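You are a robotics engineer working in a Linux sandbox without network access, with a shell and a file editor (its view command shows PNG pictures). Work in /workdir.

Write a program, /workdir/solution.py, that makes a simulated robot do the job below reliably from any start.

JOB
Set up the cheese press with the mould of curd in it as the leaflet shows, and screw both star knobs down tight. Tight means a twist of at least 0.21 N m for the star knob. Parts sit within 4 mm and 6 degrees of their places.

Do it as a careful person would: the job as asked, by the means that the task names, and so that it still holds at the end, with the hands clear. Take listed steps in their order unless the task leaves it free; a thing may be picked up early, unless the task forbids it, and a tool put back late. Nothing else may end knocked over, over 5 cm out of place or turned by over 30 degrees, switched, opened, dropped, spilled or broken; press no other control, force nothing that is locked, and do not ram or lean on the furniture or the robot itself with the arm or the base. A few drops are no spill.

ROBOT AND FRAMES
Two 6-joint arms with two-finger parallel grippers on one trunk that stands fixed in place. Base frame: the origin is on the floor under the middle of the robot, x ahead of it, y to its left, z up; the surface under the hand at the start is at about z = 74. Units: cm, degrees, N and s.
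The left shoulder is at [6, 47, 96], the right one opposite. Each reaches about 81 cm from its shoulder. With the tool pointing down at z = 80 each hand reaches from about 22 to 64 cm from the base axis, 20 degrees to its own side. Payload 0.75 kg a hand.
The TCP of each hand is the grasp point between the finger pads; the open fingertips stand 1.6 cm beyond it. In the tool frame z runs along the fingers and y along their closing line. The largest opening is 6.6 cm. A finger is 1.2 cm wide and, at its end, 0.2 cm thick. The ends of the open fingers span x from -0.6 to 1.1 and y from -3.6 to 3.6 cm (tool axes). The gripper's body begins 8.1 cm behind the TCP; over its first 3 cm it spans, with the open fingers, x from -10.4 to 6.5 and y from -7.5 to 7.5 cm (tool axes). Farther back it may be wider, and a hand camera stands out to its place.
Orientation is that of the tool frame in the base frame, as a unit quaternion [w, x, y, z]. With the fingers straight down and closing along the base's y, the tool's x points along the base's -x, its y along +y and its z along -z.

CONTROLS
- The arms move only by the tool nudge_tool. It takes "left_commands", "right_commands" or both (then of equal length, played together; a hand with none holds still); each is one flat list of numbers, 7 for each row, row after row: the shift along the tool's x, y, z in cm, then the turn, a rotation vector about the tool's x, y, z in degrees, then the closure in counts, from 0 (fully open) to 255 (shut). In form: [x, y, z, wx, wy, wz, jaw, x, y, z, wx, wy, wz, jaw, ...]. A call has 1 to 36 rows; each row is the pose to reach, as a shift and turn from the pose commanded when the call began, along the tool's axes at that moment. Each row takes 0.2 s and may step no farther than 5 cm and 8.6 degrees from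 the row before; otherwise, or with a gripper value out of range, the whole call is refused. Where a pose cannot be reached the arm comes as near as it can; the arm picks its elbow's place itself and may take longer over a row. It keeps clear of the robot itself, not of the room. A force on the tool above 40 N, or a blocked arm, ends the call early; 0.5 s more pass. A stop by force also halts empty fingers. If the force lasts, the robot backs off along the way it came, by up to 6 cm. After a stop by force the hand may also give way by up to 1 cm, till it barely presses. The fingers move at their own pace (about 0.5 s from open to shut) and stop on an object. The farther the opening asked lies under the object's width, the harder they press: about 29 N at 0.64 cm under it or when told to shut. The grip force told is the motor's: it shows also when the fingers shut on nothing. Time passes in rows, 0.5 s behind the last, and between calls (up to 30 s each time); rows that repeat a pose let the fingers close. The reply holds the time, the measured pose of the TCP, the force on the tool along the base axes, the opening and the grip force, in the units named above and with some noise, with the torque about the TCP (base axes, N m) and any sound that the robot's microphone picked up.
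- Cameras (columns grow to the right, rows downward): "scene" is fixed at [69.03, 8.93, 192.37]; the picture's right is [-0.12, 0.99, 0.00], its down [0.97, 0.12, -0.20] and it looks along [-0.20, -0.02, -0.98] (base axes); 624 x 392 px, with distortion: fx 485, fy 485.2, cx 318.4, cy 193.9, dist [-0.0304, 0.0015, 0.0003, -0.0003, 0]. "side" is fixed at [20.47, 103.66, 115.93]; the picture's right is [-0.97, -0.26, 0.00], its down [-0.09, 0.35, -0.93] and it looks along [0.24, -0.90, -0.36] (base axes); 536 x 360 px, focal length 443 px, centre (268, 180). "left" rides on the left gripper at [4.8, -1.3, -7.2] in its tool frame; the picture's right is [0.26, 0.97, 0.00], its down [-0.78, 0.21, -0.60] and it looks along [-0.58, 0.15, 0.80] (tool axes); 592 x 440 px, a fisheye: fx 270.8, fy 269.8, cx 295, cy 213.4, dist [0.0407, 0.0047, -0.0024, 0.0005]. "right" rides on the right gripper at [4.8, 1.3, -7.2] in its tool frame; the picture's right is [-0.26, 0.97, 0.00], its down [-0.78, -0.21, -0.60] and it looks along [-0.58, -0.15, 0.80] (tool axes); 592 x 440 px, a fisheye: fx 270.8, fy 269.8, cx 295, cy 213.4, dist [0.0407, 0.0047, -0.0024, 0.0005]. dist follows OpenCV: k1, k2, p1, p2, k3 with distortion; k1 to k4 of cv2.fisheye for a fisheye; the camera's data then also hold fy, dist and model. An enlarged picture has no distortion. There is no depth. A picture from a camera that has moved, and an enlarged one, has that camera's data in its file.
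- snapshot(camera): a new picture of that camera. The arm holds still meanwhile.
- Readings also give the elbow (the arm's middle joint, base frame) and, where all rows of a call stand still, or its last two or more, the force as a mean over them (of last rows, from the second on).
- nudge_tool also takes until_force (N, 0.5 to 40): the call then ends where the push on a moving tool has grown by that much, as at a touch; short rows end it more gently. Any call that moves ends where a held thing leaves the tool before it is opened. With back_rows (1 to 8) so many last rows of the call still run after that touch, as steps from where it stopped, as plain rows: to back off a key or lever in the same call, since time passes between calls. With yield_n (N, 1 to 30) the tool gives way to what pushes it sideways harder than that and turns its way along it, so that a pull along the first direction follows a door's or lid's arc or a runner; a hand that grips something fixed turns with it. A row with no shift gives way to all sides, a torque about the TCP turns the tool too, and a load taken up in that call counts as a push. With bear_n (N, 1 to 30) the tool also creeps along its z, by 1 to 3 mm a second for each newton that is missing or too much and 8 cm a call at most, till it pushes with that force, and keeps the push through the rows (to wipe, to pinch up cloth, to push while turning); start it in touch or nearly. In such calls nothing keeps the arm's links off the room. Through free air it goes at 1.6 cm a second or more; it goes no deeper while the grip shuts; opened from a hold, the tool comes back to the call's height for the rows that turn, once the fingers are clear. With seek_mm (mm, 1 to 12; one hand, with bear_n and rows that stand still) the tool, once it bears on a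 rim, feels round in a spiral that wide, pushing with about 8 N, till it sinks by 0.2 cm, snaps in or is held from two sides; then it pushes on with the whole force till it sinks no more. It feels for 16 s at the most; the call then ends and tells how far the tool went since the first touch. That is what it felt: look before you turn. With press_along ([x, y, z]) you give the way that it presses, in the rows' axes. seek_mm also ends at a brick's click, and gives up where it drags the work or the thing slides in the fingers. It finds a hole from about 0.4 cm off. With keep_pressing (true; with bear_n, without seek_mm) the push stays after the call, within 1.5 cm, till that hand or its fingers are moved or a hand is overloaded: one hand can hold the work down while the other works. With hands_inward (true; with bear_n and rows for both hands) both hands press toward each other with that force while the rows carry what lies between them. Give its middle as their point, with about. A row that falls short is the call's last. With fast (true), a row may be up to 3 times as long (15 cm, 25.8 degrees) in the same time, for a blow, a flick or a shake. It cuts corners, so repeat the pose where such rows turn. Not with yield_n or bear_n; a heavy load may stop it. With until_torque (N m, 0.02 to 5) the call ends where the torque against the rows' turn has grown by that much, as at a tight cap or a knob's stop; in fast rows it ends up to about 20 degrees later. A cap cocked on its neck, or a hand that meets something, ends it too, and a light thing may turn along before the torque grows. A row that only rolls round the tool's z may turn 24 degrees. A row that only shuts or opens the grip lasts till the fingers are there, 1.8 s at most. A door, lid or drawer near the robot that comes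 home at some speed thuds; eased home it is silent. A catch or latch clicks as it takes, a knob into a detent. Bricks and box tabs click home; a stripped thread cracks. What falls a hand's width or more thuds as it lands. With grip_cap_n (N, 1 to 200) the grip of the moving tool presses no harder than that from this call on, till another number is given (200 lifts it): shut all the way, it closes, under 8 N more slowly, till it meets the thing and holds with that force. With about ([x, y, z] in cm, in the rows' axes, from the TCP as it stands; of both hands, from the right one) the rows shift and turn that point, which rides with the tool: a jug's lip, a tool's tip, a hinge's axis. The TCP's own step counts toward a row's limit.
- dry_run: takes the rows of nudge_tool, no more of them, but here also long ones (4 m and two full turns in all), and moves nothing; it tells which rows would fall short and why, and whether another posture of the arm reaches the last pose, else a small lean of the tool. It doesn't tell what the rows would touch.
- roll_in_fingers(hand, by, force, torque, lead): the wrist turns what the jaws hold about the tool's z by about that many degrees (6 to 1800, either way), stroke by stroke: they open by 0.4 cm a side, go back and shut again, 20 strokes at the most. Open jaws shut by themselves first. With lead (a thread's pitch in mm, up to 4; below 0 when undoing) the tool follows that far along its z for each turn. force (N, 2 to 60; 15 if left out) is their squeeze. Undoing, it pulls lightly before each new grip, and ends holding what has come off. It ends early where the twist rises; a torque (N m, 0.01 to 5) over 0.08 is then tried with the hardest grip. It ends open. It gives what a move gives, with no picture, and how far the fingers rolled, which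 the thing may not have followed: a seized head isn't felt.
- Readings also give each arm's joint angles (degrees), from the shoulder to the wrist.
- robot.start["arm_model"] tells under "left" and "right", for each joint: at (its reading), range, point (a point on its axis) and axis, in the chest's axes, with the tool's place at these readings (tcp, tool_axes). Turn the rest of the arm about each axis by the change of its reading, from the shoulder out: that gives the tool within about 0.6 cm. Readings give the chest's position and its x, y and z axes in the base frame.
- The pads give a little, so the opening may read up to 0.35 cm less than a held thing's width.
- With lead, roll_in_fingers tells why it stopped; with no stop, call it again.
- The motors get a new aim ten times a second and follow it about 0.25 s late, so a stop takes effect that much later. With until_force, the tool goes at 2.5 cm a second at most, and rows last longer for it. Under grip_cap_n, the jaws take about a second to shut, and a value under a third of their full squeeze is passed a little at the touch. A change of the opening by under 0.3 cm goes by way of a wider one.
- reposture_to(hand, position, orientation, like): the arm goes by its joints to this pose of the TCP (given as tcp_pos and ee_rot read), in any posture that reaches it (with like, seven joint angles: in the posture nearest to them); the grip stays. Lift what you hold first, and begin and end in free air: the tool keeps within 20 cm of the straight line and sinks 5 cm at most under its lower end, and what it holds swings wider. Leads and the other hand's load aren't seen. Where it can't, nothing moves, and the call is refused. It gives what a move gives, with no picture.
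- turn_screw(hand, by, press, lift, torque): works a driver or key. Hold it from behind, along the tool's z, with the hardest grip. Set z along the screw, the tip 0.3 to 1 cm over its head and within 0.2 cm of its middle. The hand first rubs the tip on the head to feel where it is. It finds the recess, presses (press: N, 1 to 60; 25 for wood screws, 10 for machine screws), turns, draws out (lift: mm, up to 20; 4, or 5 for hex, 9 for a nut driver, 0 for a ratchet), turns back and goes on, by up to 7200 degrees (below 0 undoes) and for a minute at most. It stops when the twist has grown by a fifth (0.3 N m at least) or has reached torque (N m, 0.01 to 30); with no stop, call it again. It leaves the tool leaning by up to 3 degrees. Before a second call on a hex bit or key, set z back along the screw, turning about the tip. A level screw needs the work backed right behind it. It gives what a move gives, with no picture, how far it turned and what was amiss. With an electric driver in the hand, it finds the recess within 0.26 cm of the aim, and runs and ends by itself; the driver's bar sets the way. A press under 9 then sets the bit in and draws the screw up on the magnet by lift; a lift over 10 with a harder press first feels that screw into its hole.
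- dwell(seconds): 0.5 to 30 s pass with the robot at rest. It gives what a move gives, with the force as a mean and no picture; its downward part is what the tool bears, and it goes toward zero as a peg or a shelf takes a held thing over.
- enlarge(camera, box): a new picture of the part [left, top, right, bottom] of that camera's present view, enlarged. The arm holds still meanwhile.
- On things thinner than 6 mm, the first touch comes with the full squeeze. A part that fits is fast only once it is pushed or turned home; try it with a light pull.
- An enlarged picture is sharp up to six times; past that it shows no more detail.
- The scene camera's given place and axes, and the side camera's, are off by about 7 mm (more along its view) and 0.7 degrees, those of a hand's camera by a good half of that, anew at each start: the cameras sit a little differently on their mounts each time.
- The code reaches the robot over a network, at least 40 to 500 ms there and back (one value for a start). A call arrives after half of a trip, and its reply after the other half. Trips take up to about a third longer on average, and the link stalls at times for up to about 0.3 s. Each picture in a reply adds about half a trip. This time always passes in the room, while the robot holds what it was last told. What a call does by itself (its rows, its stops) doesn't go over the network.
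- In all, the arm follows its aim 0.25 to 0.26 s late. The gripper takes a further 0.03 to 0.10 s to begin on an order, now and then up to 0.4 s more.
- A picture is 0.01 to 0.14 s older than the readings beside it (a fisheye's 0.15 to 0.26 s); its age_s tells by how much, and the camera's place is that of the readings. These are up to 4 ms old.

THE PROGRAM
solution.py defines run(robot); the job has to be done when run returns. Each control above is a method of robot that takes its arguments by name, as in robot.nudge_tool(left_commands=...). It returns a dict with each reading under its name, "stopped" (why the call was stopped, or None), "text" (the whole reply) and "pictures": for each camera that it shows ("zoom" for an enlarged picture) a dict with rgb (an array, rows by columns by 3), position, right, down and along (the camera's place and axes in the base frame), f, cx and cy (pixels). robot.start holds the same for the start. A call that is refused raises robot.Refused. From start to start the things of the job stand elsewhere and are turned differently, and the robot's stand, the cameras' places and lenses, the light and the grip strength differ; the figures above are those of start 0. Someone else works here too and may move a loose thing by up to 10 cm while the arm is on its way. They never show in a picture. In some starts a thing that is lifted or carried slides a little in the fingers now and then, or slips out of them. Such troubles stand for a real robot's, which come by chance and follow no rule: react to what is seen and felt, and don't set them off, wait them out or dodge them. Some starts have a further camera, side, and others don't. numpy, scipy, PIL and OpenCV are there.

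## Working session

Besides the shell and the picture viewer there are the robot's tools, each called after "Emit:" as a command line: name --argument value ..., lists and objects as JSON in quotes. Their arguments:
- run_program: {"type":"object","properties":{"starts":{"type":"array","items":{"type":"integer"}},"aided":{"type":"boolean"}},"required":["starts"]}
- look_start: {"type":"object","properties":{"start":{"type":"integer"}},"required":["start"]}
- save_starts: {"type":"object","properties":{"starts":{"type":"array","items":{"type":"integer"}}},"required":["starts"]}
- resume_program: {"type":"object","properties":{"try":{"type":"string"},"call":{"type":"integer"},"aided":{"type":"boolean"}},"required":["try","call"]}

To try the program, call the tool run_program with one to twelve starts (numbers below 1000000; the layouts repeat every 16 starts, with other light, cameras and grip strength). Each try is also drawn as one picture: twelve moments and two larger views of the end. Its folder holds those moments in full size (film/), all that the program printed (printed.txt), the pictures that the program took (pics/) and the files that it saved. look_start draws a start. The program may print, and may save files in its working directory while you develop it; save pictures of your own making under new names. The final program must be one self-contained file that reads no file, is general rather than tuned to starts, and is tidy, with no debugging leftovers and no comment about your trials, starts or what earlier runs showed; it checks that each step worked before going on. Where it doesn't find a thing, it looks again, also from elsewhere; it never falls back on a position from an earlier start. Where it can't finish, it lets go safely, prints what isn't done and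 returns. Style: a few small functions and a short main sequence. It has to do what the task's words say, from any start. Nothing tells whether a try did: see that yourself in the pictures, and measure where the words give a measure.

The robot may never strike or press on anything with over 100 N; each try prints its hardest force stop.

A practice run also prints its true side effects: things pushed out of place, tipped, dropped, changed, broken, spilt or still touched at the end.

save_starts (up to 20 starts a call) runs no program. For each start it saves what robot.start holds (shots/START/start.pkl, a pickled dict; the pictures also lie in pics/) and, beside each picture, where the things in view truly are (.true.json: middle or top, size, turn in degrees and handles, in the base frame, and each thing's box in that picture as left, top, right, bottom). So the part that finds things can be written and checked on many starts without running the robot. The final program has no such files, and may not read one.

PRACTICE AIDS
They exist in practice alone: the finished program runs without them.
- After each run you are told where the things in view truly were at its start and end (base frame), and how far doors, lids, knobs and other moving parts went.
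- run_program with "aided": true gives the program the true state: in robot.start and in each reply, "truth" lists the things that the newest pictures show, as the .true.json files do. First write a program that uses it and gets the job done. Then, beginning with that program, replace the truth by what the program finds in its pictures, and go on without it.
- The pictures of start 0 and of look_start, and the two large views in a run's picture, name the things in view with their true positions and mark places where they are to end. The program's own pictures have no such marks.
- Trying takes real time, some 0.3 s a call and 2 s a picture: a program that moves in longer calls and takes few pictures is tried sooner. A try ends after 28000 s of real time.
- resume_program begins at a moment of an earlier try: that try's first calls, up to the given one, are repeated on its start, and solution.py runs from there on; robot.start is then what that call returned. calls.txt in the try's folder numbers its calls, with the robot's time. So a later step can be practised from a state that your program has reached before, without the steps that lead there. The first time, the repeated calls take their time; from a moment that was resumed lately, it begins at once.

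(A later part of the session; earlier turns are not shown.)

Emit:
run_program --starts '[85,86,87,88,89,90,91,92,93,94,95,96]'

```text
start 85: the program ran to its end; ended at 1923 s after 991 calls; force stops 0; side effects: none; picture: runs/040_start85/film.png
truly, at the start (base frame, cm): press base middle [44.1, -12.1, 85.2], turned 11.0 degrees; whey pan middle [44.2, 9.1, 75.2], turned 40.0 degrees; draining grid middle [61.5, 20.2, 76.1], turned -106.0 degrees; cheese mould middle [47.6, -28.5, 77.6], turned -90.0 degrees; follower middle [40.2, -39.4, 76.0], turned -27.0 degrees; pressing block middle [35.1, -28.6, 76.8], turned -28.0 degrees; cross bar middle [39.7, 30.3, 75.0], turned 137.0 degrees; spring middle [67.1, -24.6, 75.6], turned -26.0 degrees; brass washer middle [57.4, -42.0, 76.0], turned -80.0 degrees; spring middle [70.0, -43.4, 75.6], turned -3.0 degrees; brass washer middle [52.5, -42.9, 76.0], turned -80.0 degrees; star knob middle [30.6, -45.5, 75.1], turned 139.0 degrees; star knob middle [70.0, -49.2, 75.1], turned -158.0 degrees; peg board middle [55.0, -42.9, 75.2], turned -170.0 degrees
truly, at the end (base frame, cm): press base middle [44.2, -12.1, 85.2], turned 10.0 degrees; whey pan middle [44.1, -12.1, 78.3], turned 10.0 degrees; draining grid middle [44.1, -12.1, 79.5], turned -169.0 degrees; cheese mould middle [44.1, -12.1, 81.8], turned -63.0 degrees; follower middle [44.1, -12.0, 85.2], turned -2.0 degrees; pressing block middle [44.1, -12.1, 86.8], turned -17.0 degrees; cross bar middle [44.2, -12.1, 90.6], turned -169.0 degrees; spring middle [54.0, -10.2, 93.2], turned -16.0 degrees; brass washer middle [54.0, -10.3, 95.0], turned -56.0 degrees; spring middle [34.4, -13.8, 93.2], turned 38.0 degrees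; brass washer middle [34.3, -13.9, 95.0], turned -35.0 degrees; star knob middle [54.0, -10.3, 96.4], turned 46.0 degrees; star knob middle [34.3, -13.9, 96.4], turned 166.0 degrees; folded green t-shirt middle [46.2, 75.5, 77.1], turned -89.0 degrees; folded green t-shirt middle [46.5, 75.9, 75.0], turned -91.0 degrees; gingerbread roof middle [37.2, -100.0, 75.4], turned -90.0 degrees
Setback: the arm was stopped on its way.
The press is set up and both star knobs are tight.

start 86: the program ran to its end; ended at 2205 s after 1288 calls; force stops 0; side effects: none; picture: runs/040_start86/film.png
truly, at the start (base frame, cm): press base middle [41.7, -7.6, 85.2], turned -18.0 degrees; whey pan middle [39.1, 13.5, 75.2], turned -100.0 degrees; draining grid middle [55.7, 14.0, 76.1], turned -108.0 degrees; cheese mould middle [37.8, -28.7, 77.6], turned -53.0 degrees; follower middle [30.9, -40.6, 76.0], turned -80.0 degrees; pressing block middle [50.1, -24.7, 76.8], turned -124.0 degrees; cross bar middle [47.1, 31.9, 75.0], turned 171.0 degrees; spring middle [41.9, -41.4, 75.6], turned 126.0 degrees; brass washer middle [56.7, -44.8, 76.0], turned -90.0 degrees; spring middle [59.2, -25.8, 75.6], turned 39.0 degrees; brass washer middle [51.7, -44.8, 76.0], turned -90.0 degrees; star knob middle [77.3, -47.1, 75.1], turned -141.0 degrees; star knob middle [68.4, -28.0, 75.1], turned 41.0 degrees; peg board middle [54.2, -45.3, 75.2], turned -180.0 degrees
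truly, at the end (base frame, cm): press base middle [41.7, -7.8, 85.2], turned -19.0 degrees; whey pan middle [41.8, -7.8, 78.3], turned 162.0 degrees; draining grid middle [41.7, -7.9, 79.5], turned 162.0 degrees; cheese mould middle [41.7, -7.9, 81.8], turned -28.0 degrees; follower middle [41.7, -7.8, 85.2], turned -53.0 degrees; pressing block middle [41.7, -7.7, 86.8], turned -97.0 degrees; cross bar middle [41.7, -7.9, 90.6], turned -19.0 degrees; spring middle [51.1, -11.0, 93.2], turned 179.0 degrees; brass washer middle [51.1, -11.1, 95.0], turned -56.0 degrees; spring middle [32.3, -4.5, 93.2], turned 78.0 degrees; brass washer middle [32.3, -4.6, 95.0], turned -41.0 degrees; star knob middle [51.2, -11.0, 96.4], turned -81.0 degrees; star knob middle [32.2, -4.6, 96.4], turned 19.0 degrees; folded green t-shirt middle [41.2, 75.5, 77.1], turned -89.0 degrees; folded green t-shirt middle [41.5, 75.9, 75.0], turned -91.0 degrees; gingerbread ridge middle [41.7, -100.0, 77.1], turned -90.0 degrees
Setback: the whey pan is not seen where it should be.
Setback: the whey pan is not seen where it should be.
Setback: the whey pan is not seen where it should be.
Setback: the whey pan is not seen where it should be.
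Setback: the whey pan is not seen where it should be.
Setback: the whey pan is not seen where it should be.
Setback: the whey pan is not seen where it should be.
Setback: the whey pan is not seen where it should be.
Setback: the whey pan is not seen where it should be.
Setback: the whey pan is not seen where it should be.
Setback: the whey pan is not seen where it should be.
Setback: the whey pan is not seen where it should be.
Setback: the whey pan is not seen where it should be.
The press is set up and both star knobs are tight.

start 87: the program ran to its end; ended at 2063 s after 1116 calls; force stops 1, the hardest at 40 N; side effects: none; picture: runs/040_start87/film.png
truly, at the start (base frame, cm): press base middle [44.3, -4.8, 85.2], turned -145.0 degrees; whey pan middle [54.2, 21.2, 75.2], turned -94.0 degrees; draining grid middle [67.0, 21.4, 76.1], turned -88.0 degrees; cheese mould middle [66.6, -13.9, 77.6], turned 114.0 degrees; follower middle [50.7, -44.0, 76.0], turned 95.0 degrees; pressing block middle [66.1, -2.3, 76.8], turned -5.0 degrees; cross bar middle [49.5, 36.0, 75.0], turned -169.0 degrees; spring middle [46.5, -36.6, 75.6], turned 79.0 degrees; brass washer middle [69.8, -40.3, 76.0], turned -78.0 degrees; spring middle [55.0, -30.2, 75.6], turned -176.0 degrees; brass washer middle [64.9, -41.4, 76.0], turned -78.0 degrees; star knob middle [55.3, -24.6, 75.1], turned -155.0 degrees; star knob middle [64.6, -28.2, 75.1], turned 78.0 degrees
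truly, at the end (base frame, cm): press base middle [44.3, -4.7, 85.2], turned -144.0 degrees; whey pan middle [44.4, -4.6, 78.3], turned -145.0 degrees; draining grid middle [44.3, -4.6, 79.5], turned -145.0 degrees; cheese mould middle [44.3, -4.8, 81.8], turned -162.0 degrees; follower middle [44.4, -4.8, 85.2], turned 146.0 degrees; pressing block middle [44.5, -4.8, 86.8], turned 60.0 degrees; cross bar middle [44.3, -4.8, 90.6], turned -144.0 degrees; spring middle [36.3, -10.5, 93.2], turned 114.0 degrees; brass washer middle [52.5, 1.1, 95.0], turned -64.0 degrees; spring middle [52.5, 1.1, 93.2], turned 157.0 degrees; brass washer middle [36.3, -10.6, 95.0], turned -34.0 degrees; star knob middle [52.5, 1.2, 96.4], turned -150.0 degrees; star knob middle [36.2, -10.5, 96.4], turned 59.0 degrees; folded green t-shirt middle [51.2, 80.5, 77.1], turned -89.0 degrees; folded green t-shirt middle [51.5, 81.0, 75.0], turned -91.0 degrees; gingerbread roof middle [42.2, -95.0, 75.4], turned -90.0 degrees
Setback: the arm was stopped on its way.
Setback: the arm was stopped on its way.
Setback: the arm was stopped on its way.
Setback: the mould is not in the fingers.
The press is set up and both star knobs are tight.

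start 88: the program ran to its end; ended at 1894 s after 956 calls; force stops 0; side effects: none; picture: runs/040_start88/film.png
truly, at the start (base frame, cm): press base middle [44.8, -3.4, 85.2], turned 89.0 degrees; whey pan middle [49.8, 20.5, 75.2], turned -113.0 degrees; draining grid middle [66.3, 15.1, 76.1], turned -99.0 degrees; cheese mould middle [51.6, -27.6, 77.6], turned -53.0 degrees; follower middle [41.7, -50.9, 76.0], turned 147.0 degrees; pressing block middle [67.9, -21.7, 76.8], turned 96.0 degrees; cross bar middle [63.6, 42.6, 75.0], turned 44.0 degrees; spring middle [60.7, -17.4, 75.6], turned 150.0 degrees; brass washer middle [67.3, -40.3, 76.0], turned -90.0 degrees; spring middle [60.4, -53.3, 75.6], turned -151.0 degrees; brass washer middle [62.3, -40.3, 76.0], turned -90.0 degrees; star knob middle [61.4, -22.9, 75.1], turned 179.0 degrees; star knob middle [41.9, -27.0, 75.1], turned 35.0 degrees
truly, at the end (base frame, cm): press base middle [44.8, -3.4, 85.2], turned 89.0 degrees; whey pan middle [44.8, -3.5, 78.3], turned -91.0 degrees; draining grid middle [44.7, -3.4, 79.5], turned -91.0 degrees; cheese mould middle [44.8, -3.4, 81.8], turned -22.0 degrees; follower middle [44.8, -3.5, 85.2], turned -155.0 degrees; pressing block middle [44.8, -3.6, 86.8], turned 140.0 degrees; cross bar middle [44.8, -3.5, 90.6], turned -91.0 degrees; spring middle [45.0, 6.7, 93.2], turned 149.0 degrees; brass washer middle [44.9, 6.5, 95.0], turned -78.0 degrees; spring middle [44.5, -13.3, 93.2], turned -110.0 degrees; brass washer middle [44.6, -13.4, 95.0], turned -67.0 degrees; star knob middle [45.0, 6.6, 96.4], turned 84.0 degrees; star knob middle [44.6, -13.4, 96.4], turned 16.0 degrees; folded green t-shirt middle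 [51.2, 80.5, 77.1], turned -89.0 degrees; folded green t-shirt middle [51.5, 80.9, 75.0], turned -91.0 degrees; gingerbread roof middle [42.2, -95.0, 75.4], turned -90.0 degrees
The press is set up and both star knobs are tight.

start 89: the program ran to its end; ended at 1888 s after 999 calls; force stops 0; side effects: none; picture: runs/040_start89/film.png
truly, at the start (base frame, cm): press base middle [40.7, 2.4, 85.2], turned 81.0 degrees; whey pan middle [61.3, 24.0, 75.2], turned -91.0 degrees; draining grid middle [63.4, -1.1, 76.1], turned -124.0 degrees; cheese mould middle [45.0, -19.1, 77.6], turned 26.0 degrees; follower middle [48.8, -32.1, 76.0], turned -125.0 degrees; pressing block middle [66.8, -15.8, 76.8], turned 172.0 degrees; cross bar middle [54.7, 48.2, 75.0], turned 166.0 degrees; spring middle [39.1, -28.8, 75.6], turned -167.0 degrees; brass washer middle [67.0, -32.0, 76.0], turned -90.0 degrees; spring middle [65.8, -45.1, 75.6], turned 77.0 degrees; brass washer middle [62.0, -32.0, 76.0], turned -90.0 degrees; star knob middle [73.8, -24.3, 75.1], turned -166.0 degrees; star knob middle [66.8, -23.6, 75.1], turned 67.0 degrees; gingerbread roof middle [42.2, -90.0, 75.4], turned -90.0 degrees; gingerbread ridge middle [51.7, -90.0, 77.1], turned -90.0 degrees; gingerbread wall middle [56.1, -90.0, 78.3], turned -90.0 degrees
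truly, at the end (base frame, cm): press base middle [40.6, 2.4, 85.2], turned 81.0 degrees; whey pan middle [40.6, 2.4, 78.3], turned -99.0 degrees; draining grid middle [40.6, 2.3, 79.5], turned -99.0 degrees; cheese mould middle [40.6, 2.3, 81.8], turned 40.0 degrees; follower middle [40.7, 2.4, 85.2], turned -89.0 degrees; pressing block middle [40.7, 2.4, 86.8], turned 162.0 degrees; cross bar middle [40.7, 2.5, 90.6], turned 81.0 degrees; spring middle [42.3, 12.2, 93.2], turned -125.0 degrees; brass washer middle [42.3, 12.3, 95.0], turned -26.0 degrees; spring middle [39.1, -7.4, 93.2], turned 113.0 degrees; brass washer middle [39.1, -7.5, 95.0], turned -44.0 degrees; star knob middle [42.2, 12.3, 96.4], turned -132.0 degrees; star knob middle [39.0, -7.5, 96.4], turned 39.0 degrees; folded green t-shirt middle [51.2, 85.5, 77.1], turned -89.0 degrees; gingerbread roof middle [42.2, -90.0, 75.4], turned -90.0 degrees; folded green t-shirt middle [51.5, 85.9, 75.0], turned -91.0 degrees
Setback: the fingers did not get around a part.
The press is set up and both star knobs are tight.

start 90: the program ran to its end; ended at 1859 s after 1017 calls; force stops 0; side effects: none; picture: runs/040_start90/film.png
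truly, at the start (base frame, cm): press base middle [48.0, -2.9, 85.2], turned -96.0 degrees; whey pan middle [47.3, 22.2, 75.2], turned -80.0 degrees; draining grid middle [63.5, 24.4, 76.1], turned -69.0 degrees; cheese mould middle [45.2, -24.5, 77.6], turned 91.0 degrees; follower middle [67.7, -52.5, 76.0], turned 70.0 degrees; pressing block middle [48.7, -38.3, 76.8], turned 67.0 degrees; cross bar middle [57.2, 38.9, 75.0], turned 168.0 degrees; spring middle [41.1, -35.0, 75.6], turned 39.0 degrees; brass washer middle [67.0, -37.0, 76.0], turned -90.0 degrees; spring middle [56.1, -25.2, 75.6], turned 165.0 degrees; brass washer middle [62.0, -37.0, 76.0], turned -90.0 degrees; star knob middle [74.9, -29.6, 75.1], turned 77.0 degrees; star knob middle [55.6, -42.0, 75.1], turned -79.0 degrees; peg board middle [64.5, -37.5, 75.2], turned 180.0 degrees
truly, at the end (base frame, cm): press base middle [48.0, -2.9, 85.2], turned -96.0 degrees; whey pan middle [47.9, -2.8, 78.3], turned -96.0 degrees; draining grid middle [47.8, -2.8, 79.5], turned -96.0 degrees; cheese mould middle [48.0, -2.8, 81.8], turned 115.0 degrees; follower middle [48.1, -2.8, 85.2], turned 124.0 degrees; pressing block middle [48.1, -2.7, 86.8], turned 121.0 degrees; cross bar middle [48.1, -2.8, 90.6], turned 84.0 degrees; spring middle [46.9, -12.8, 93.2], turned 59.0 degrees; brass washer middle [46.9, -12.8, 95.0], turned -48.0 degrees; spring middle [49.0, 7.0, 93.2], turned 136.0 degrees; brass washer middle [49.1, 7.1, 95.0], turned 15.0 degrees; star knob middle [49.1, 7.1, 96.4], turned 120.0 degrees; star knob middle [47.0, -12.8, 96.4], turned -139.0 degrees; folded green t-shirt middle [51.2, 80.5, 77.1], turned -89.0 degrees; folded green t-shirt middle [51.5, 80.9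, 75.0], turned -91.0 degrees; gingerbread roof middle [42.2, -95.0, 75.4], turned -90.0 degrees
Setback: the draining grid is not seen where it should be.
The press is set up and both star knobs are tight.

start 91: the program ran to its end; ended at 1825 s after 1054 calls; force stops 0; side effects: none; picture: runs/040_start91/film.png
truly, at the start (base frame, cm): press base middle [42.1, 7.7, 85.2], turned -21.0 degrees; whey pan middle [36.9, 35.6, 75.2], turned 29.0 degrees; draining grid middle [59.2, 34.9, 76.1], turned -82.0 degrees; cheese mould middle [29.6, -12.5, 77.6], turned 73.0 degrees; follower middle [28.3, -27.5, 76.0], turned -144.0 degrees; pressing block middle [66.7, -14.3, 76.8], turned -64.0 degrees; cross bar middle [48.0, 56.5, 75.0], turned -7.0 degrees; spring middle [70.1, -24.0, 75.6], turned -45.0 degrees; brass washer middle [56.5, -21.2, 76.0], turned -78.0 degrees; spring middle [40.5, -15.6, 75.6], turned 29.0 degrees; brass washer middle [51.6, -22.2, 76.0], turned -78.0 degrees; star knob middle [45.6, -8.5, 75.1], turned 107.0 degrees; star knob middle [44.8, -38.2, 75.1], turned 137.0 degrees; peg board middle [54.1, -22.2, 75.2], turned -168.0 degrees; leaflet middle [79.1, 14.9, 87.3], turned -95.0 degrees
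truly, at the end (base frame, cm): press base middle [42.1, 7.7, 85.2], turned -22.0 degrees; whey pan middle [42.1, 7.6, 78.3], turned -22.0 degrees; draining grid middle [42.1, 7.6, 79.5], turned 158.0 degrees; cheese mould middle [42.1, 7.6, 81.8], turned 80.0 degrees; follower middle [42.1, 7.7, 85.2], turned 148.0 degrees; pressing block middle [42.1, 7.7, 86.8], turned -41.0 degrees; cross bar middle [42.0, 7.7, 90.6], turned -23.0 degrees; spring middle [51.2, 3.9, 93.2], turned -40.0 degrees; brass washer middle [32.8, 11.5, 95.0], turned -61.0 degrees; spring middle [32.8, 11.5, 93.2], turned -26.0 degrees; brass washer middle [51.3, 3.9, 95.0], turned 0.0 degrees; star knob middle [51.3, 3.9, 96.4], turned 81.0 degrees; star knob middle [32.8, 11.5, 96.4], turned 152.0 degrees; gingerbread ridge middle [41.7, -80.0, 77.1], turned -90.0 degrees; gingerbread wall middle [46.1, -80.0, 78.3], turned -90.0 degrees; gingerbread roof middle [32.2, -80.0, 75.4], turned -90.0 degrees
The press is set up and both star knobs are tight.

start 92: the program ran to its end; ended at 1513 s after 942 calls; force stops 0; side effects: none; picture: runs/040_start92/film.png
truly, at the start (base frame, cm): press base middle [41.4, -14.1, 85.2], turned 2.0 degrees; whey pan middle [33.9, 7.3, 75.2], turned -21.0 degrees; draining grid middle [55.2, 8.1, 76.1], turned -79.0 degrees; cheese mould middle [51.4, -32.6, 77.6], turned 85.0 degrees; follower middle [42.8, -47.1, 76.0], turned -89.0 degrees; pressing block middle [39.5, -58.4, 76.8], turned 41.0 degrees; cross bar middle [57.2, 28.8, 75.0], turned 3.0 degrees; spring middle [43.3, -30.0, 75.6], turned -41.0 degrees; brass washer middle [57.5, -48.2, 76.0], turned -98.0 degrees; spring middle [38.6, -38.7, 75.6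], turned 134.0 degrees; brass washer middle [52.5, -47.5, 76.0], turned -98.0 degrees; star knob middle [70.2, -52.2, 75.1], turned -13.0 degrees; star knob middle [29.4, -30.9, 75.1], turned -66.0 degrees; peg board middle [54.9, -48.3, 75.2], turned 172.0 degrees; leaflet middle [78.3, -13.6, 87.3], turned -82.0 degrees
truly, at the end (base frame, cm): press base middle [41.5, -14.0, 85.2], turned 2.0 degrees; whey pan middle [41.5, -14.0, 78.3], turned 2.0 degrees; draining grid middle [41.4, -14.1, 79.5], turned 1.0 degrees; cheese mould middle [41.4, -14.1, 81.8], turned 115.0 degrees; follower middle [41.4, -14.0, 85.2], turned -43.0 degrees; pressing block middle [41.4, -14.0, 86.8], turned 102.0 degrees; cross bar middle [41.5, -14.0, 90.6], turned 2.0 degrees; spring middle [51.4, -13.9, 93.2], turned -57.0 degrees; brass washer middle [31.5, -14.4, 95.0], turned -53.0 degrees; spring middle [31.5, -14.3, 93.2], turned 162.0 degrees; brass washer middle [51.4, -13.8, 95.0], turned -75.0 degrees; star knob middle [31.5, -14.3, 96.4], turned 22.0 degrees; star knob middle [51.4, -13.8, 96.4], turned 167.0 degrees; folded green t-shirt middle [41.2, 70.5, 77.1], turned -89.0 degrees; folded green t-shirt middle [41.5, 70.9, 75.0], turned -91.0 degrees
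The press is set up and both star knobs are tight.

start 93: the program ran to its end; ended at 1456 s after 857 calls; force stops 0; side effects: none; picture: runs/040_start93/film.png
truly, at the start (base frame, cm): press base middle [47.7, -8.2, 85.2], turned 14.0 degrees; whey pan middle [47.3, 18.6, 75.2], turned -85.0 degrees; draining grid middle [65.8, 15.2, 76.1], turned -83.0 degrees; cheese mould middle [45.5, -29.2, 77.6], turned 177.0 degrees; follower middle [78.6, -40.1, 76.0], turned 175.0 degrees; pressing block middle [32.1, -39.3, 76.8], turned 68.0 degrees; cross bar middle [63.9, 34.3, 75.0], turned -23.0 degrees; spring middle [54.3, -61.7, 75.6], turned -127.0 degrees; brass washer middle [60.0, -44.7, 76.0], turned -91.0 degrees; spring middle [47.9, -45.7, 75.6], turned 53.0 degrees; brass washer middle [55.0, -44.5, 76.0], turned -91.0 degrees; star knob middle [60.9, -32.2, 75.1], turned -161.0 degrees; star knob middle [59.4, -23.2, 75.1], turned -3.0 degrees; peg board middle [57.5, -45.1, 75.2], turned 179.0 degrees
truly, at the end (base frame, cm): press base middle [47.8, -8.2, 85.2], turned 13.0 degrees; whey pan middle [47.7, -8.2, 78.3], turned 13.0 degrees; draining grid middle [47.8, -8.2, 79.5], turned -167.0 degrees; cheese mould middle [47.8, -8.3, 81.8], turned -171.0 degrees; follower middle [47.8, -8.2, 85.2], turned -97.0 degrees; pressing block middle [47.8, -8.1, 86.8], turned 96.0 degrees; cross bar middle [47.8, -8.2, 90.6], turned -167.0 degrees; spring middle [38.1, -10.5, 93.2], turned -71.0 degrees; brass washer middle [38.0, -10.5, 95.0], turned -57.0 degrees; spring middle [57.5, -5.8, 93.2], turned 6.0 degrees; brass washer middle [57.5, -5.8, 95.0], turned -94.0 degrees; star knob middle [38.0, -10.5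, 96.4], turned -153.0 degrees; star knob middle [57.5, -5.9, 96.4], turned -122.0 degrees; folded green t-shirt middle [46.2, 75.5, 77.1], turned -89.0 degrees; folded green t-shirt middle [46.5, 75.9, 75.0], turned -91.0 degrees
The press is set up and both star knobs are tight.

start 94: the program ran to its end; ended at 2745 s after 1466 calls; force stops 0; side effects: none; picture: runs/040_start94/film.png
truly, at the start (base frame, cm): press base middle [53.6, 5.3, 85.2], turned -86.0 degrees; whey pan middle [34.8, 19.2, 75.2], turned -71.0 degrees; draining grid middle [52.0, 29.8, 76.1], turned -91.0 degrees; cheese mould middle [32.7, -1.8, 77.6], turned 137.0 degrees; follower middle [29.8, -19.4, 76.0], turned 131.0 degrees; pressing block middle [56.4, -13.0, 76.8], turned 82.0 degrees; cross bar middle [61.0, 44.4, 75.0], turned 10.0 degrees; spring middle [47.0, -23.6, 75.6], turned -114.0 degrees; brass washer middle [57.7, -26.1, 76.0], turned -93.0 degrees; spring middle [64.6, -31.6, 75.6], turned -4.0 degrees; brass washer middle [52.7, -25.9, 76.0], turned -93.0 degrees; star knob middle [72.0, -20.3, 75.1], turned -130.0 degrees; star knob middle [47.5, -45.9, 75.1], turned -139.0 degrees
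truly, at the end (base frame, cm): press base middle [53.6, 5.3, 85.2], turned -86.0 degrees; whey pan middle [53.6, 5.2, 78.3], turned -86.0 degrees; draining grid middle [53.5, 5.2, 79.5], turned -86.0 degrees; cheese mould middle [53.6, 5.3, 81.8], turned 156.0 degrees; follower middle [53.6, 5.2, 85.2], turned -119.0 degrees; pressing block middle [53.6, 5.1, 86.8], turned 101.0 degrees; cross bar middle [53.6, 5.3, 90.6], turned -86.0 degrees; spring middle [52.9, 15.3, 93.2], turned -50.0 degrees; brass washer middle [54.3, -4.7, 95.0], turned -54.0 degrees; spring middle [54.2, -4.6, 93.2], turned 10.0 degrees; brass washer middle [52.8, 15.3, 95.0], turned 18.0 degrees; star knob middle [52.9, 15.3, 96.4], turned 133.0 degrees; star knob middle [54.4, -4.7, 96.4], turned 2.0 degrees; gingerbread ridge middle [41.7, -85.0, 77.1], turned -90.0 degrees; gingerbread wall middle [46.1, -85.0, 78.3], turned -90.0 degrees; gingerbread roof middle [32.2, -85.0, 75.4], turned -90.0 degrees
Setback: the follower is not in the fingers.
Setback: the washer is not in the fingers.
Setback: the fingers did not get around a part.
Setback: the washer is not in the fingers.
The press is set up and both star knobs are tight.

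start 95: the program ran to its end; ended at 1599 s after 1004 calls; force stops 0; side effects: none; picture: runs/040_start95/film.png
truly, at the start (base frame, cm): press base middle [44.3, 13.4, 85.2], turned 1.0 degrees; whey pan middle [38.2, 32.8, 75.2], turned 120.0 degrees; draining grid middle [70.1, 34.1, 76.1], turned -18.0 degrees; cheese mould middle [34.9, -5.7, 77.6], turned 48.0 degrees; follower middle [43.2, -30.0, 76.0], turned -98.0 degrees; pressing block middle [59.7, -1.3, 76.8], turned 101.0 degrees; cross bar middle [54.1, 48.5, 75.0], turned -6.0 degrees; spring middle [60.5, -34.5, 75.6], turned -164.0 degrees; brass washer middle [62.0, -22.0, 76.0], turned -90.0 degrees; spring middle [73.2, -28.9, 75.6], turned -45.0 degrees; brass washer middle [57.0, -22.0, 76.0], turned -90.0 degrees; star knob middle [47.4, -13.6, 75.1], turned -16.0 degrees; star knob middle [69.2, -21.5, 75.1], turned -17.0 degrees; gingerbread ridge middle [46.7, -80.0, 77.1], turned -90.0 degrees; gingerbread roof middle [37.2, -80.0, 75.4], turned -90.0 degrees; gingerbread wall middle [51.1, -80.0, 78.3], turned -90.0 degrees
truly, at the end (base frame, cm): press base middle [44.2, 13.5, 85.2], turned 1.0 degrees; whey pan middle [44.2, 13.5, 78.3], turned -180.0 degrees; draining grid middle [44.2, 13.4, 79.5], turned -179.0 degrees; cheese mould middle [44.2, 13.5, 81.8], turned 76.0 degrees; follower middle [44.2, 13.5, 85.2], turned -158.0 degrees; pressing block middle [44.2, 13.4, 86.8], turned 116.0 degrees; cross bar middle [44.2, 13.4, 90.6], turned 0.0 degrees; spring middle [34.2, 13.4, 93.2], turned -170.0 degrees; brass washer middle [34.2, 13.4, 95.0], turned -18.0 degrees; spring middle [54.2, 13.5, 93.2], turned 76.0 degrees; brass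 washer middle [54.2, 13.5, 95.0], turned -29.0 degrees; star knob middle [54.2, 13.6, 96.4], turned -12.0 degrees; star knob middle [34.2, 13.4, 96.4], turned -129.0 degrees; gingerbread roof middle [37.2, -80.0, 75.4], turned -90.0 degrees; gingerbread ridge middle [46.7, -80.0, 77.1], turned -90.0 degrees; gingerbread wall middle [51.1, -80.0, 78.3], turned -90.0 degrees
Setback: the washer is not seen where it should be.
The press is set up and both star knobs are tight.

start 96: the program ran to its end; ended at 2286 s after 1305 calls; force stops 0; side effects: none; picture: runs/040_start96/film.png
truly, at the start (base frame, cm): press base middle [51.7, 9.1, 85.2], turned -95.0 degrees; whey pan middle [39.0, 34.9, 75.2], turned 7.0 degrees; draining grid middle [59.7, 36.3, 76.1], turned -81.0 degrees; cheese mould middle [73.1, -33.5, 77.6], turned -21.0 degrees; follower middle [37.7, -28.2, 76.0], turned -100.0 degrees; pressing block middle [29.5, -9.1, 76.8], turned -40.0 degrees; cross bar middle [42.2, 50.5, 75.0], turned -16.0 degrees; spring middle [39.3, -4.4, 75.6], turned -119.0 degrees; brass washer middle [58.1, -16.8, 76.0], turned -97.0 degrees; spring middle [66.0, 11.5, 75.6], turned -151.0 degrees; brass washer middle [53.1, -16.2, 76.0], turned -97.0 degrees; star knob middle [67.9, -21.1, 75.1], turned 33.0 degrees; star knob middle [37.5, -14.4, 75.1], turned 32.0 degrees; peg board middle [55.6, -17.0, 75.2], turned 173.0 degrees
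truly, at the end (base frame, cm): press base middle [51.7, 9.1, 85.2], turned -94.0 degrees; whey pan middle [51.7, 9.2, 78.3], turned -95.0 degrees; draining grid middle [51.6, 9.2, 79.5], turned -95.0 degrees; cheese mould middle [51.6, 9.0, 81.8], turned 61.0 degrees; follower middle [51.7, 9.1, 85.2], turned -13.0 degrees; pressing block middle [51.8, 9.1, 86.8], turned -16.0 degrees; cross bar middle [51.8, 9.0, 90.6], turned 86.0 degrees; spring middle [51.0, -0.8, 93.2], turned -180.0 degrees; brass washer middle [51.0, -0.8, 95.0], turned -60.0 degrees; spring middle [52.6, 19.0, 93.2], turned 156.0 degrees; brass washer middle [52.5, 19.2, 95.0], turned -48.0 degrees; star knob middle [50.9, -0.9, 96.4], turned -26.0 degrees; star knob middle [52.5, 19.1, 96.4], turned 38.0 degrees; gingerbread roof middle [37.2, -80.0, 75.4], turned -90.0 degrees; gingerbread ridge middle [46.7, -80.0, 77.1], turned -90.0 degrees; gingerbread wall middle [51.1, -80.0, 78.3], turned -90.0 degrees
Setback: the whey pan is not seen where it should be.
Setback: the whey pan is not seen where it should be.
Setback: the whey pan is not seen where it should be.
Setback: the whey pan is not seen where it should be.
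Setback: the whey pan is not in the fingers.
Setback: the whey pan is not seen where it should be.
Setback: the whey pan is not seen where it should be.
Setback: the cross bar is not in the fingers.
The press is set up and both star knobs are tight.
```

```bash
cd /workdir; cmp solution.py runs/040_start85/solution.py && cmp solution.py data/solution_040.py && echo "same file"
python3 - <<'E'
import numpy as np
# base x,y,yaw; pan, grid, mould, follower, block, bar; springs, washers
R={85:((44.2,-12.1,10),[(44.1,-12.1),(44.1,-12.1),(44.1,-12.1),(44.1,-12.0),(44.1,-12.1),(44.2,-12.1)],[(54.0,-10.2),(54.0,-10.3),(34.4,-13.8),(34.3,-13.9)]),
86:((41.7,-7.8,-19),[(41.8,-7.8),(41.7,-7.9),(41.7,-7.9),(41.7,-7.8),(41.7,-7.7),(41.7,-7.9)],[(51.1,-11.0),(51.1,-11.1),(32.3,-4.5),(32.3,-4.6)]),
87:((44.3,-4.7,-144),[(44.4,-4.6),(44.3,-4.6),(44.3,-4.8),(44.4,-4.8),(44.5,-4.8),(44.3,-4.8)],[(36.3,-10.5),(52.5,1.1),(52.5,1.1),(36.3,-10.6)]),
88:((44.8,-3.4,89),[(44.8,-3.5),(44.7,-3.4),(44.8,-3.4),(44.8,-3.5),(44.8,-3.6),(44.8,-3.5)],[(45.0,6.7),(44.9,6.5),(44.5,-13.3),(44.6,-13.4)]),
89:((40.6,2.4,81),[(40.6,2.4),(40.6,2.3),(40.6,2.3),(40.7,2.4),(40.7,2.4),(40.7,2.5)],[(42.3,12.2),(42.3,12.3),(39.1,-7.4),(39.1,-7.5)]),
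90:((48.0,-2.9,-96),[(47.9,-2.8),(47.8,-2.8),(48.0,-2.8),(48.1,-2.8),(48.1,-2.7),(48.1,-2.8)],[(46.9,-12.8),(46.9,-12.8),(49.0,7.0),(49.1,7.1)]),
91:((42.1,7.7,-22),[(42.1,7.6),(42.1,7.6),(42.1,7.6),(42.1,7.7),(42.1,7.7),(42.0,7.7)],[(51.2,3.9),(32.8,11.5),(32.8,11.5),(51.3,3.9)]),
92:((41.5,-14.0,2),[(41.5,-14.0),(41.4,-14.1),(41.4,-14.1),(41.4,-14.0),(41.4,-14.0),(41.5,-14.0)],[(51.4,-13.9),(31.5,-14.4),(31.5,-14.3),(51.4,-13.8)]),
93:((47.8,-8.2,13),[(47.7,-8.2),(47.8,-8.2),(47.8,-8.3),(47.8,-8.2),(47.8,-8.1),(47.8,-8.2)],[(38.1,-10.5),(38.0,-10.5),(57.5,-5.8),(57.5,-5.8)]),
94:((53.6,5.3,-86),[(53.6,5.2),(53.5,5.2),(53.6,5.3),(53.6,5.2),(53.6,5.1),(53.6,5.3)],[(52.9,15.3),(54.3,-4.7),(54.2,-4.6),(52.8,15.3)]),
95:((44.2,13.5,1),[(44.2,13.5),(44.2,13.4),(44.2,13.5),(44.2,13.5),(44.2,13.4),(44.2,13.4)],[(34.2,13.4),(34.2,13.4),(54.2,13.5),(54.2,13.5)]),
96:((51.7,9.1,-94),[(51.7,9.2),(51.6,9.2),(51.6,9.0),(51.7,9.1),(51.8,9.1),(51.8,9.0)],[(51.0,-0.8),(51.0,-0.8),(52.6,19.0),(52.5,19.2)])}
for s,(b,M,Q) in R.items():
    c=np.array(b[:2]); u=10*np.array([np.cos(np.radians(b[2])),np.sin(np.radians(b[2]))])
    print(s,'stack %.1f mm'%(10*max(np.linalg.norm(m-c) for m in np.array(M))),'rods %.1f mm'%(10*max(min(np.linalg.norm(q-c-k*u) for k in(-1,1)) for q in np.array(Q))))
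E
grep -v "s nudge_tool$\|s snapshot$\|s enlarge$" runs/040_start87/calls.txt | head -12 | cut -c1-200; grep -il "thud\|crack" runs/040_*/calls.txt; grep -n "not seen where it should be" -B14 solution.py | head -60
```

```text
same file
85 stack 1.4 mm rods 1.7 mm
86 stack 1.0 mm rods 0.8 mm
87 stack 2.2 mm rods 1.3 mm
88 stack 2.0 mm rods 1.6 mm
89 stack 1.4 mm rods 1.6 mm
90 stack 2.2 mm rods 0.8 mm
91 stack 1.0 mm rods 1.8 mm
92 stack 1.4 mm rods 2.7 mm
93 stack 1.0 mm rods 1.6 mm
94 stack 2.0 mm rods 1.2 mm
95 stack 1.0 mm rods 1.7 mm
96 stack 1.4 mm rods 2.2 mm
1 1.1 s reposture_to
4 9.0 s reposture_to
116 217.9 s reposture_to
145 270.0 s reposture_to
176 324.6 s reposture_to
1232-        view.pose = inv(fit.change) @ view.pose
1233-        return fit.covariance
1234-
1235-    def close_up(self, arm, view, thing):
1236-        """An enlarged part of the view if the thing is small, else the view."""
1237-        points = carry(thing.pose, thing.shape.points)
1238-        if thing.kind.radius > 3 or not view.shows(view.project(points)).all():
1239-            return view
1240-        return self.zoom(arm.side, view, np.r_[points + 0.4, points - 0.4])
1241-
1242-    def measure(self, arm, view, thing, *spreads, **options):
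1243-        """Corrects the pose of a thing by a view of the hand camera; tells whether it was nearly right."""
1244-        fit, near = refit(thing, [self.close_up(arm, view, thing)], self.hiding(arm, [thing]), *spreads, **options)
1245-        if fit.match < 0.42:
1246:            raise Trouble(f"the {thing.name} is not seen where it should be")
```

View /workdir/runs/040_start87/film.png

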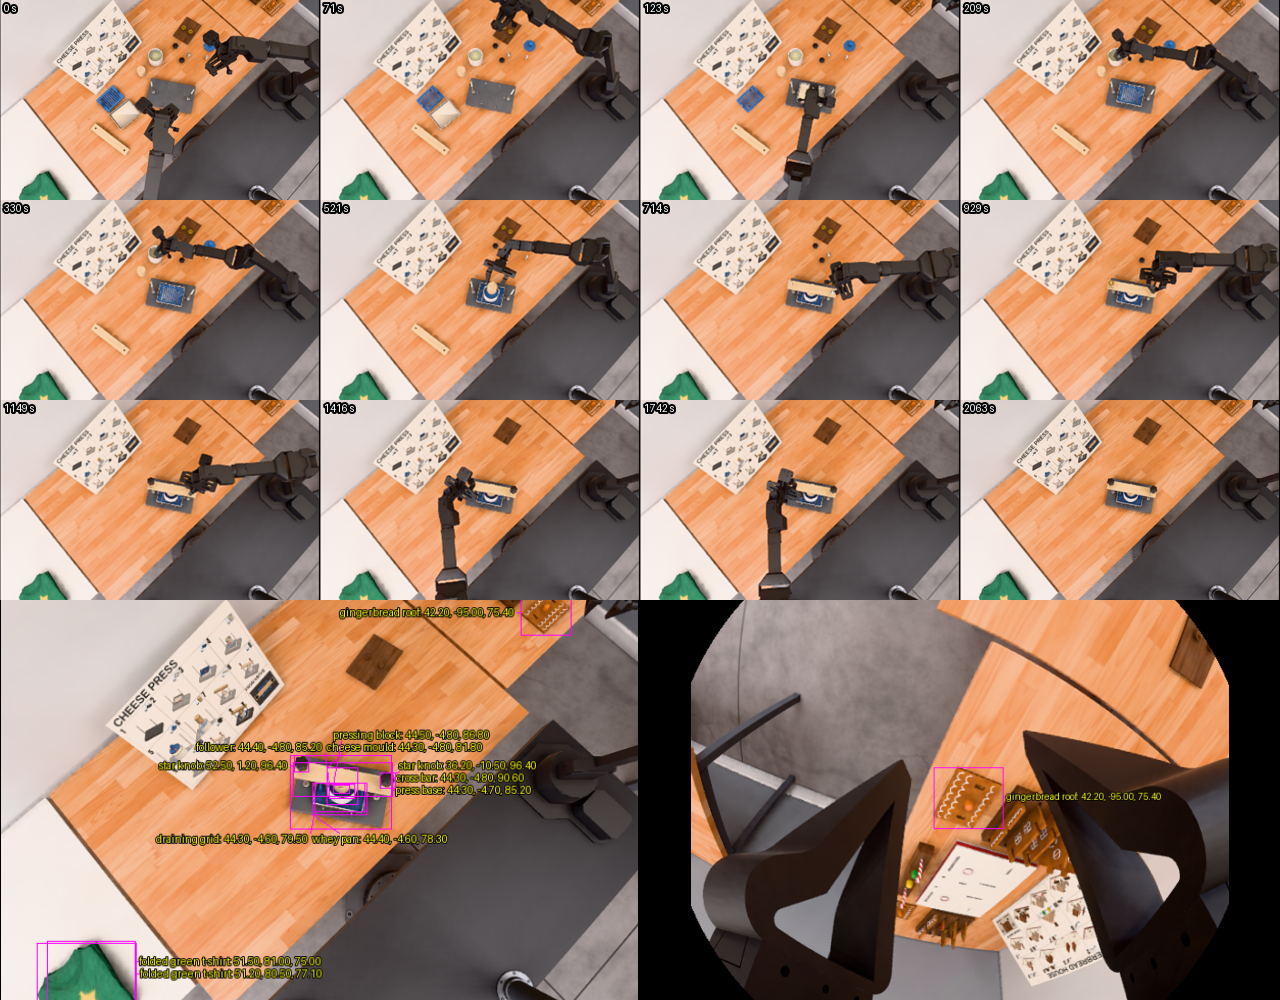

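View /workdir/runs/040_start86/film.png

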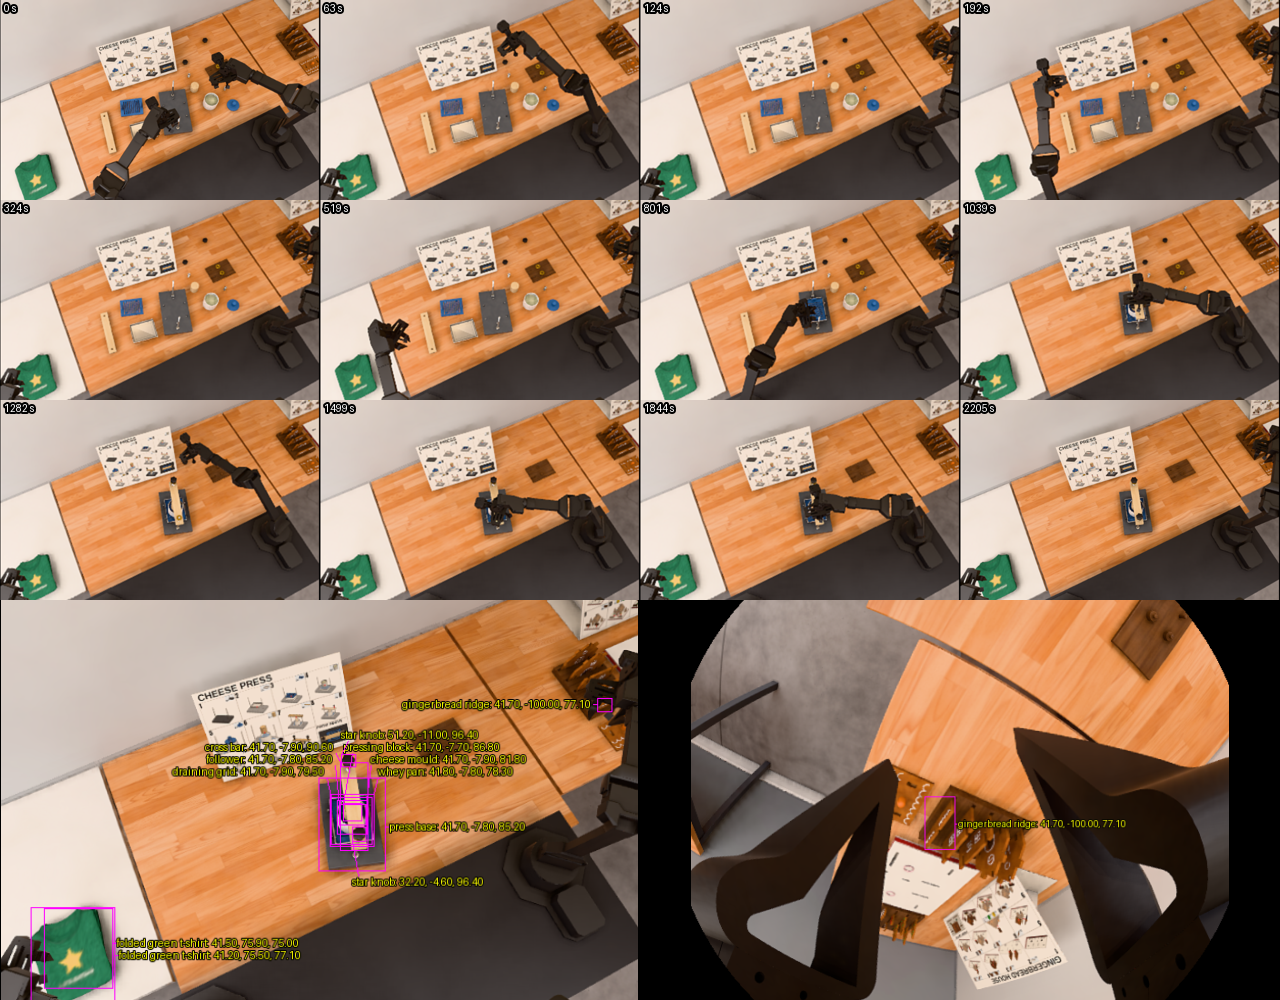

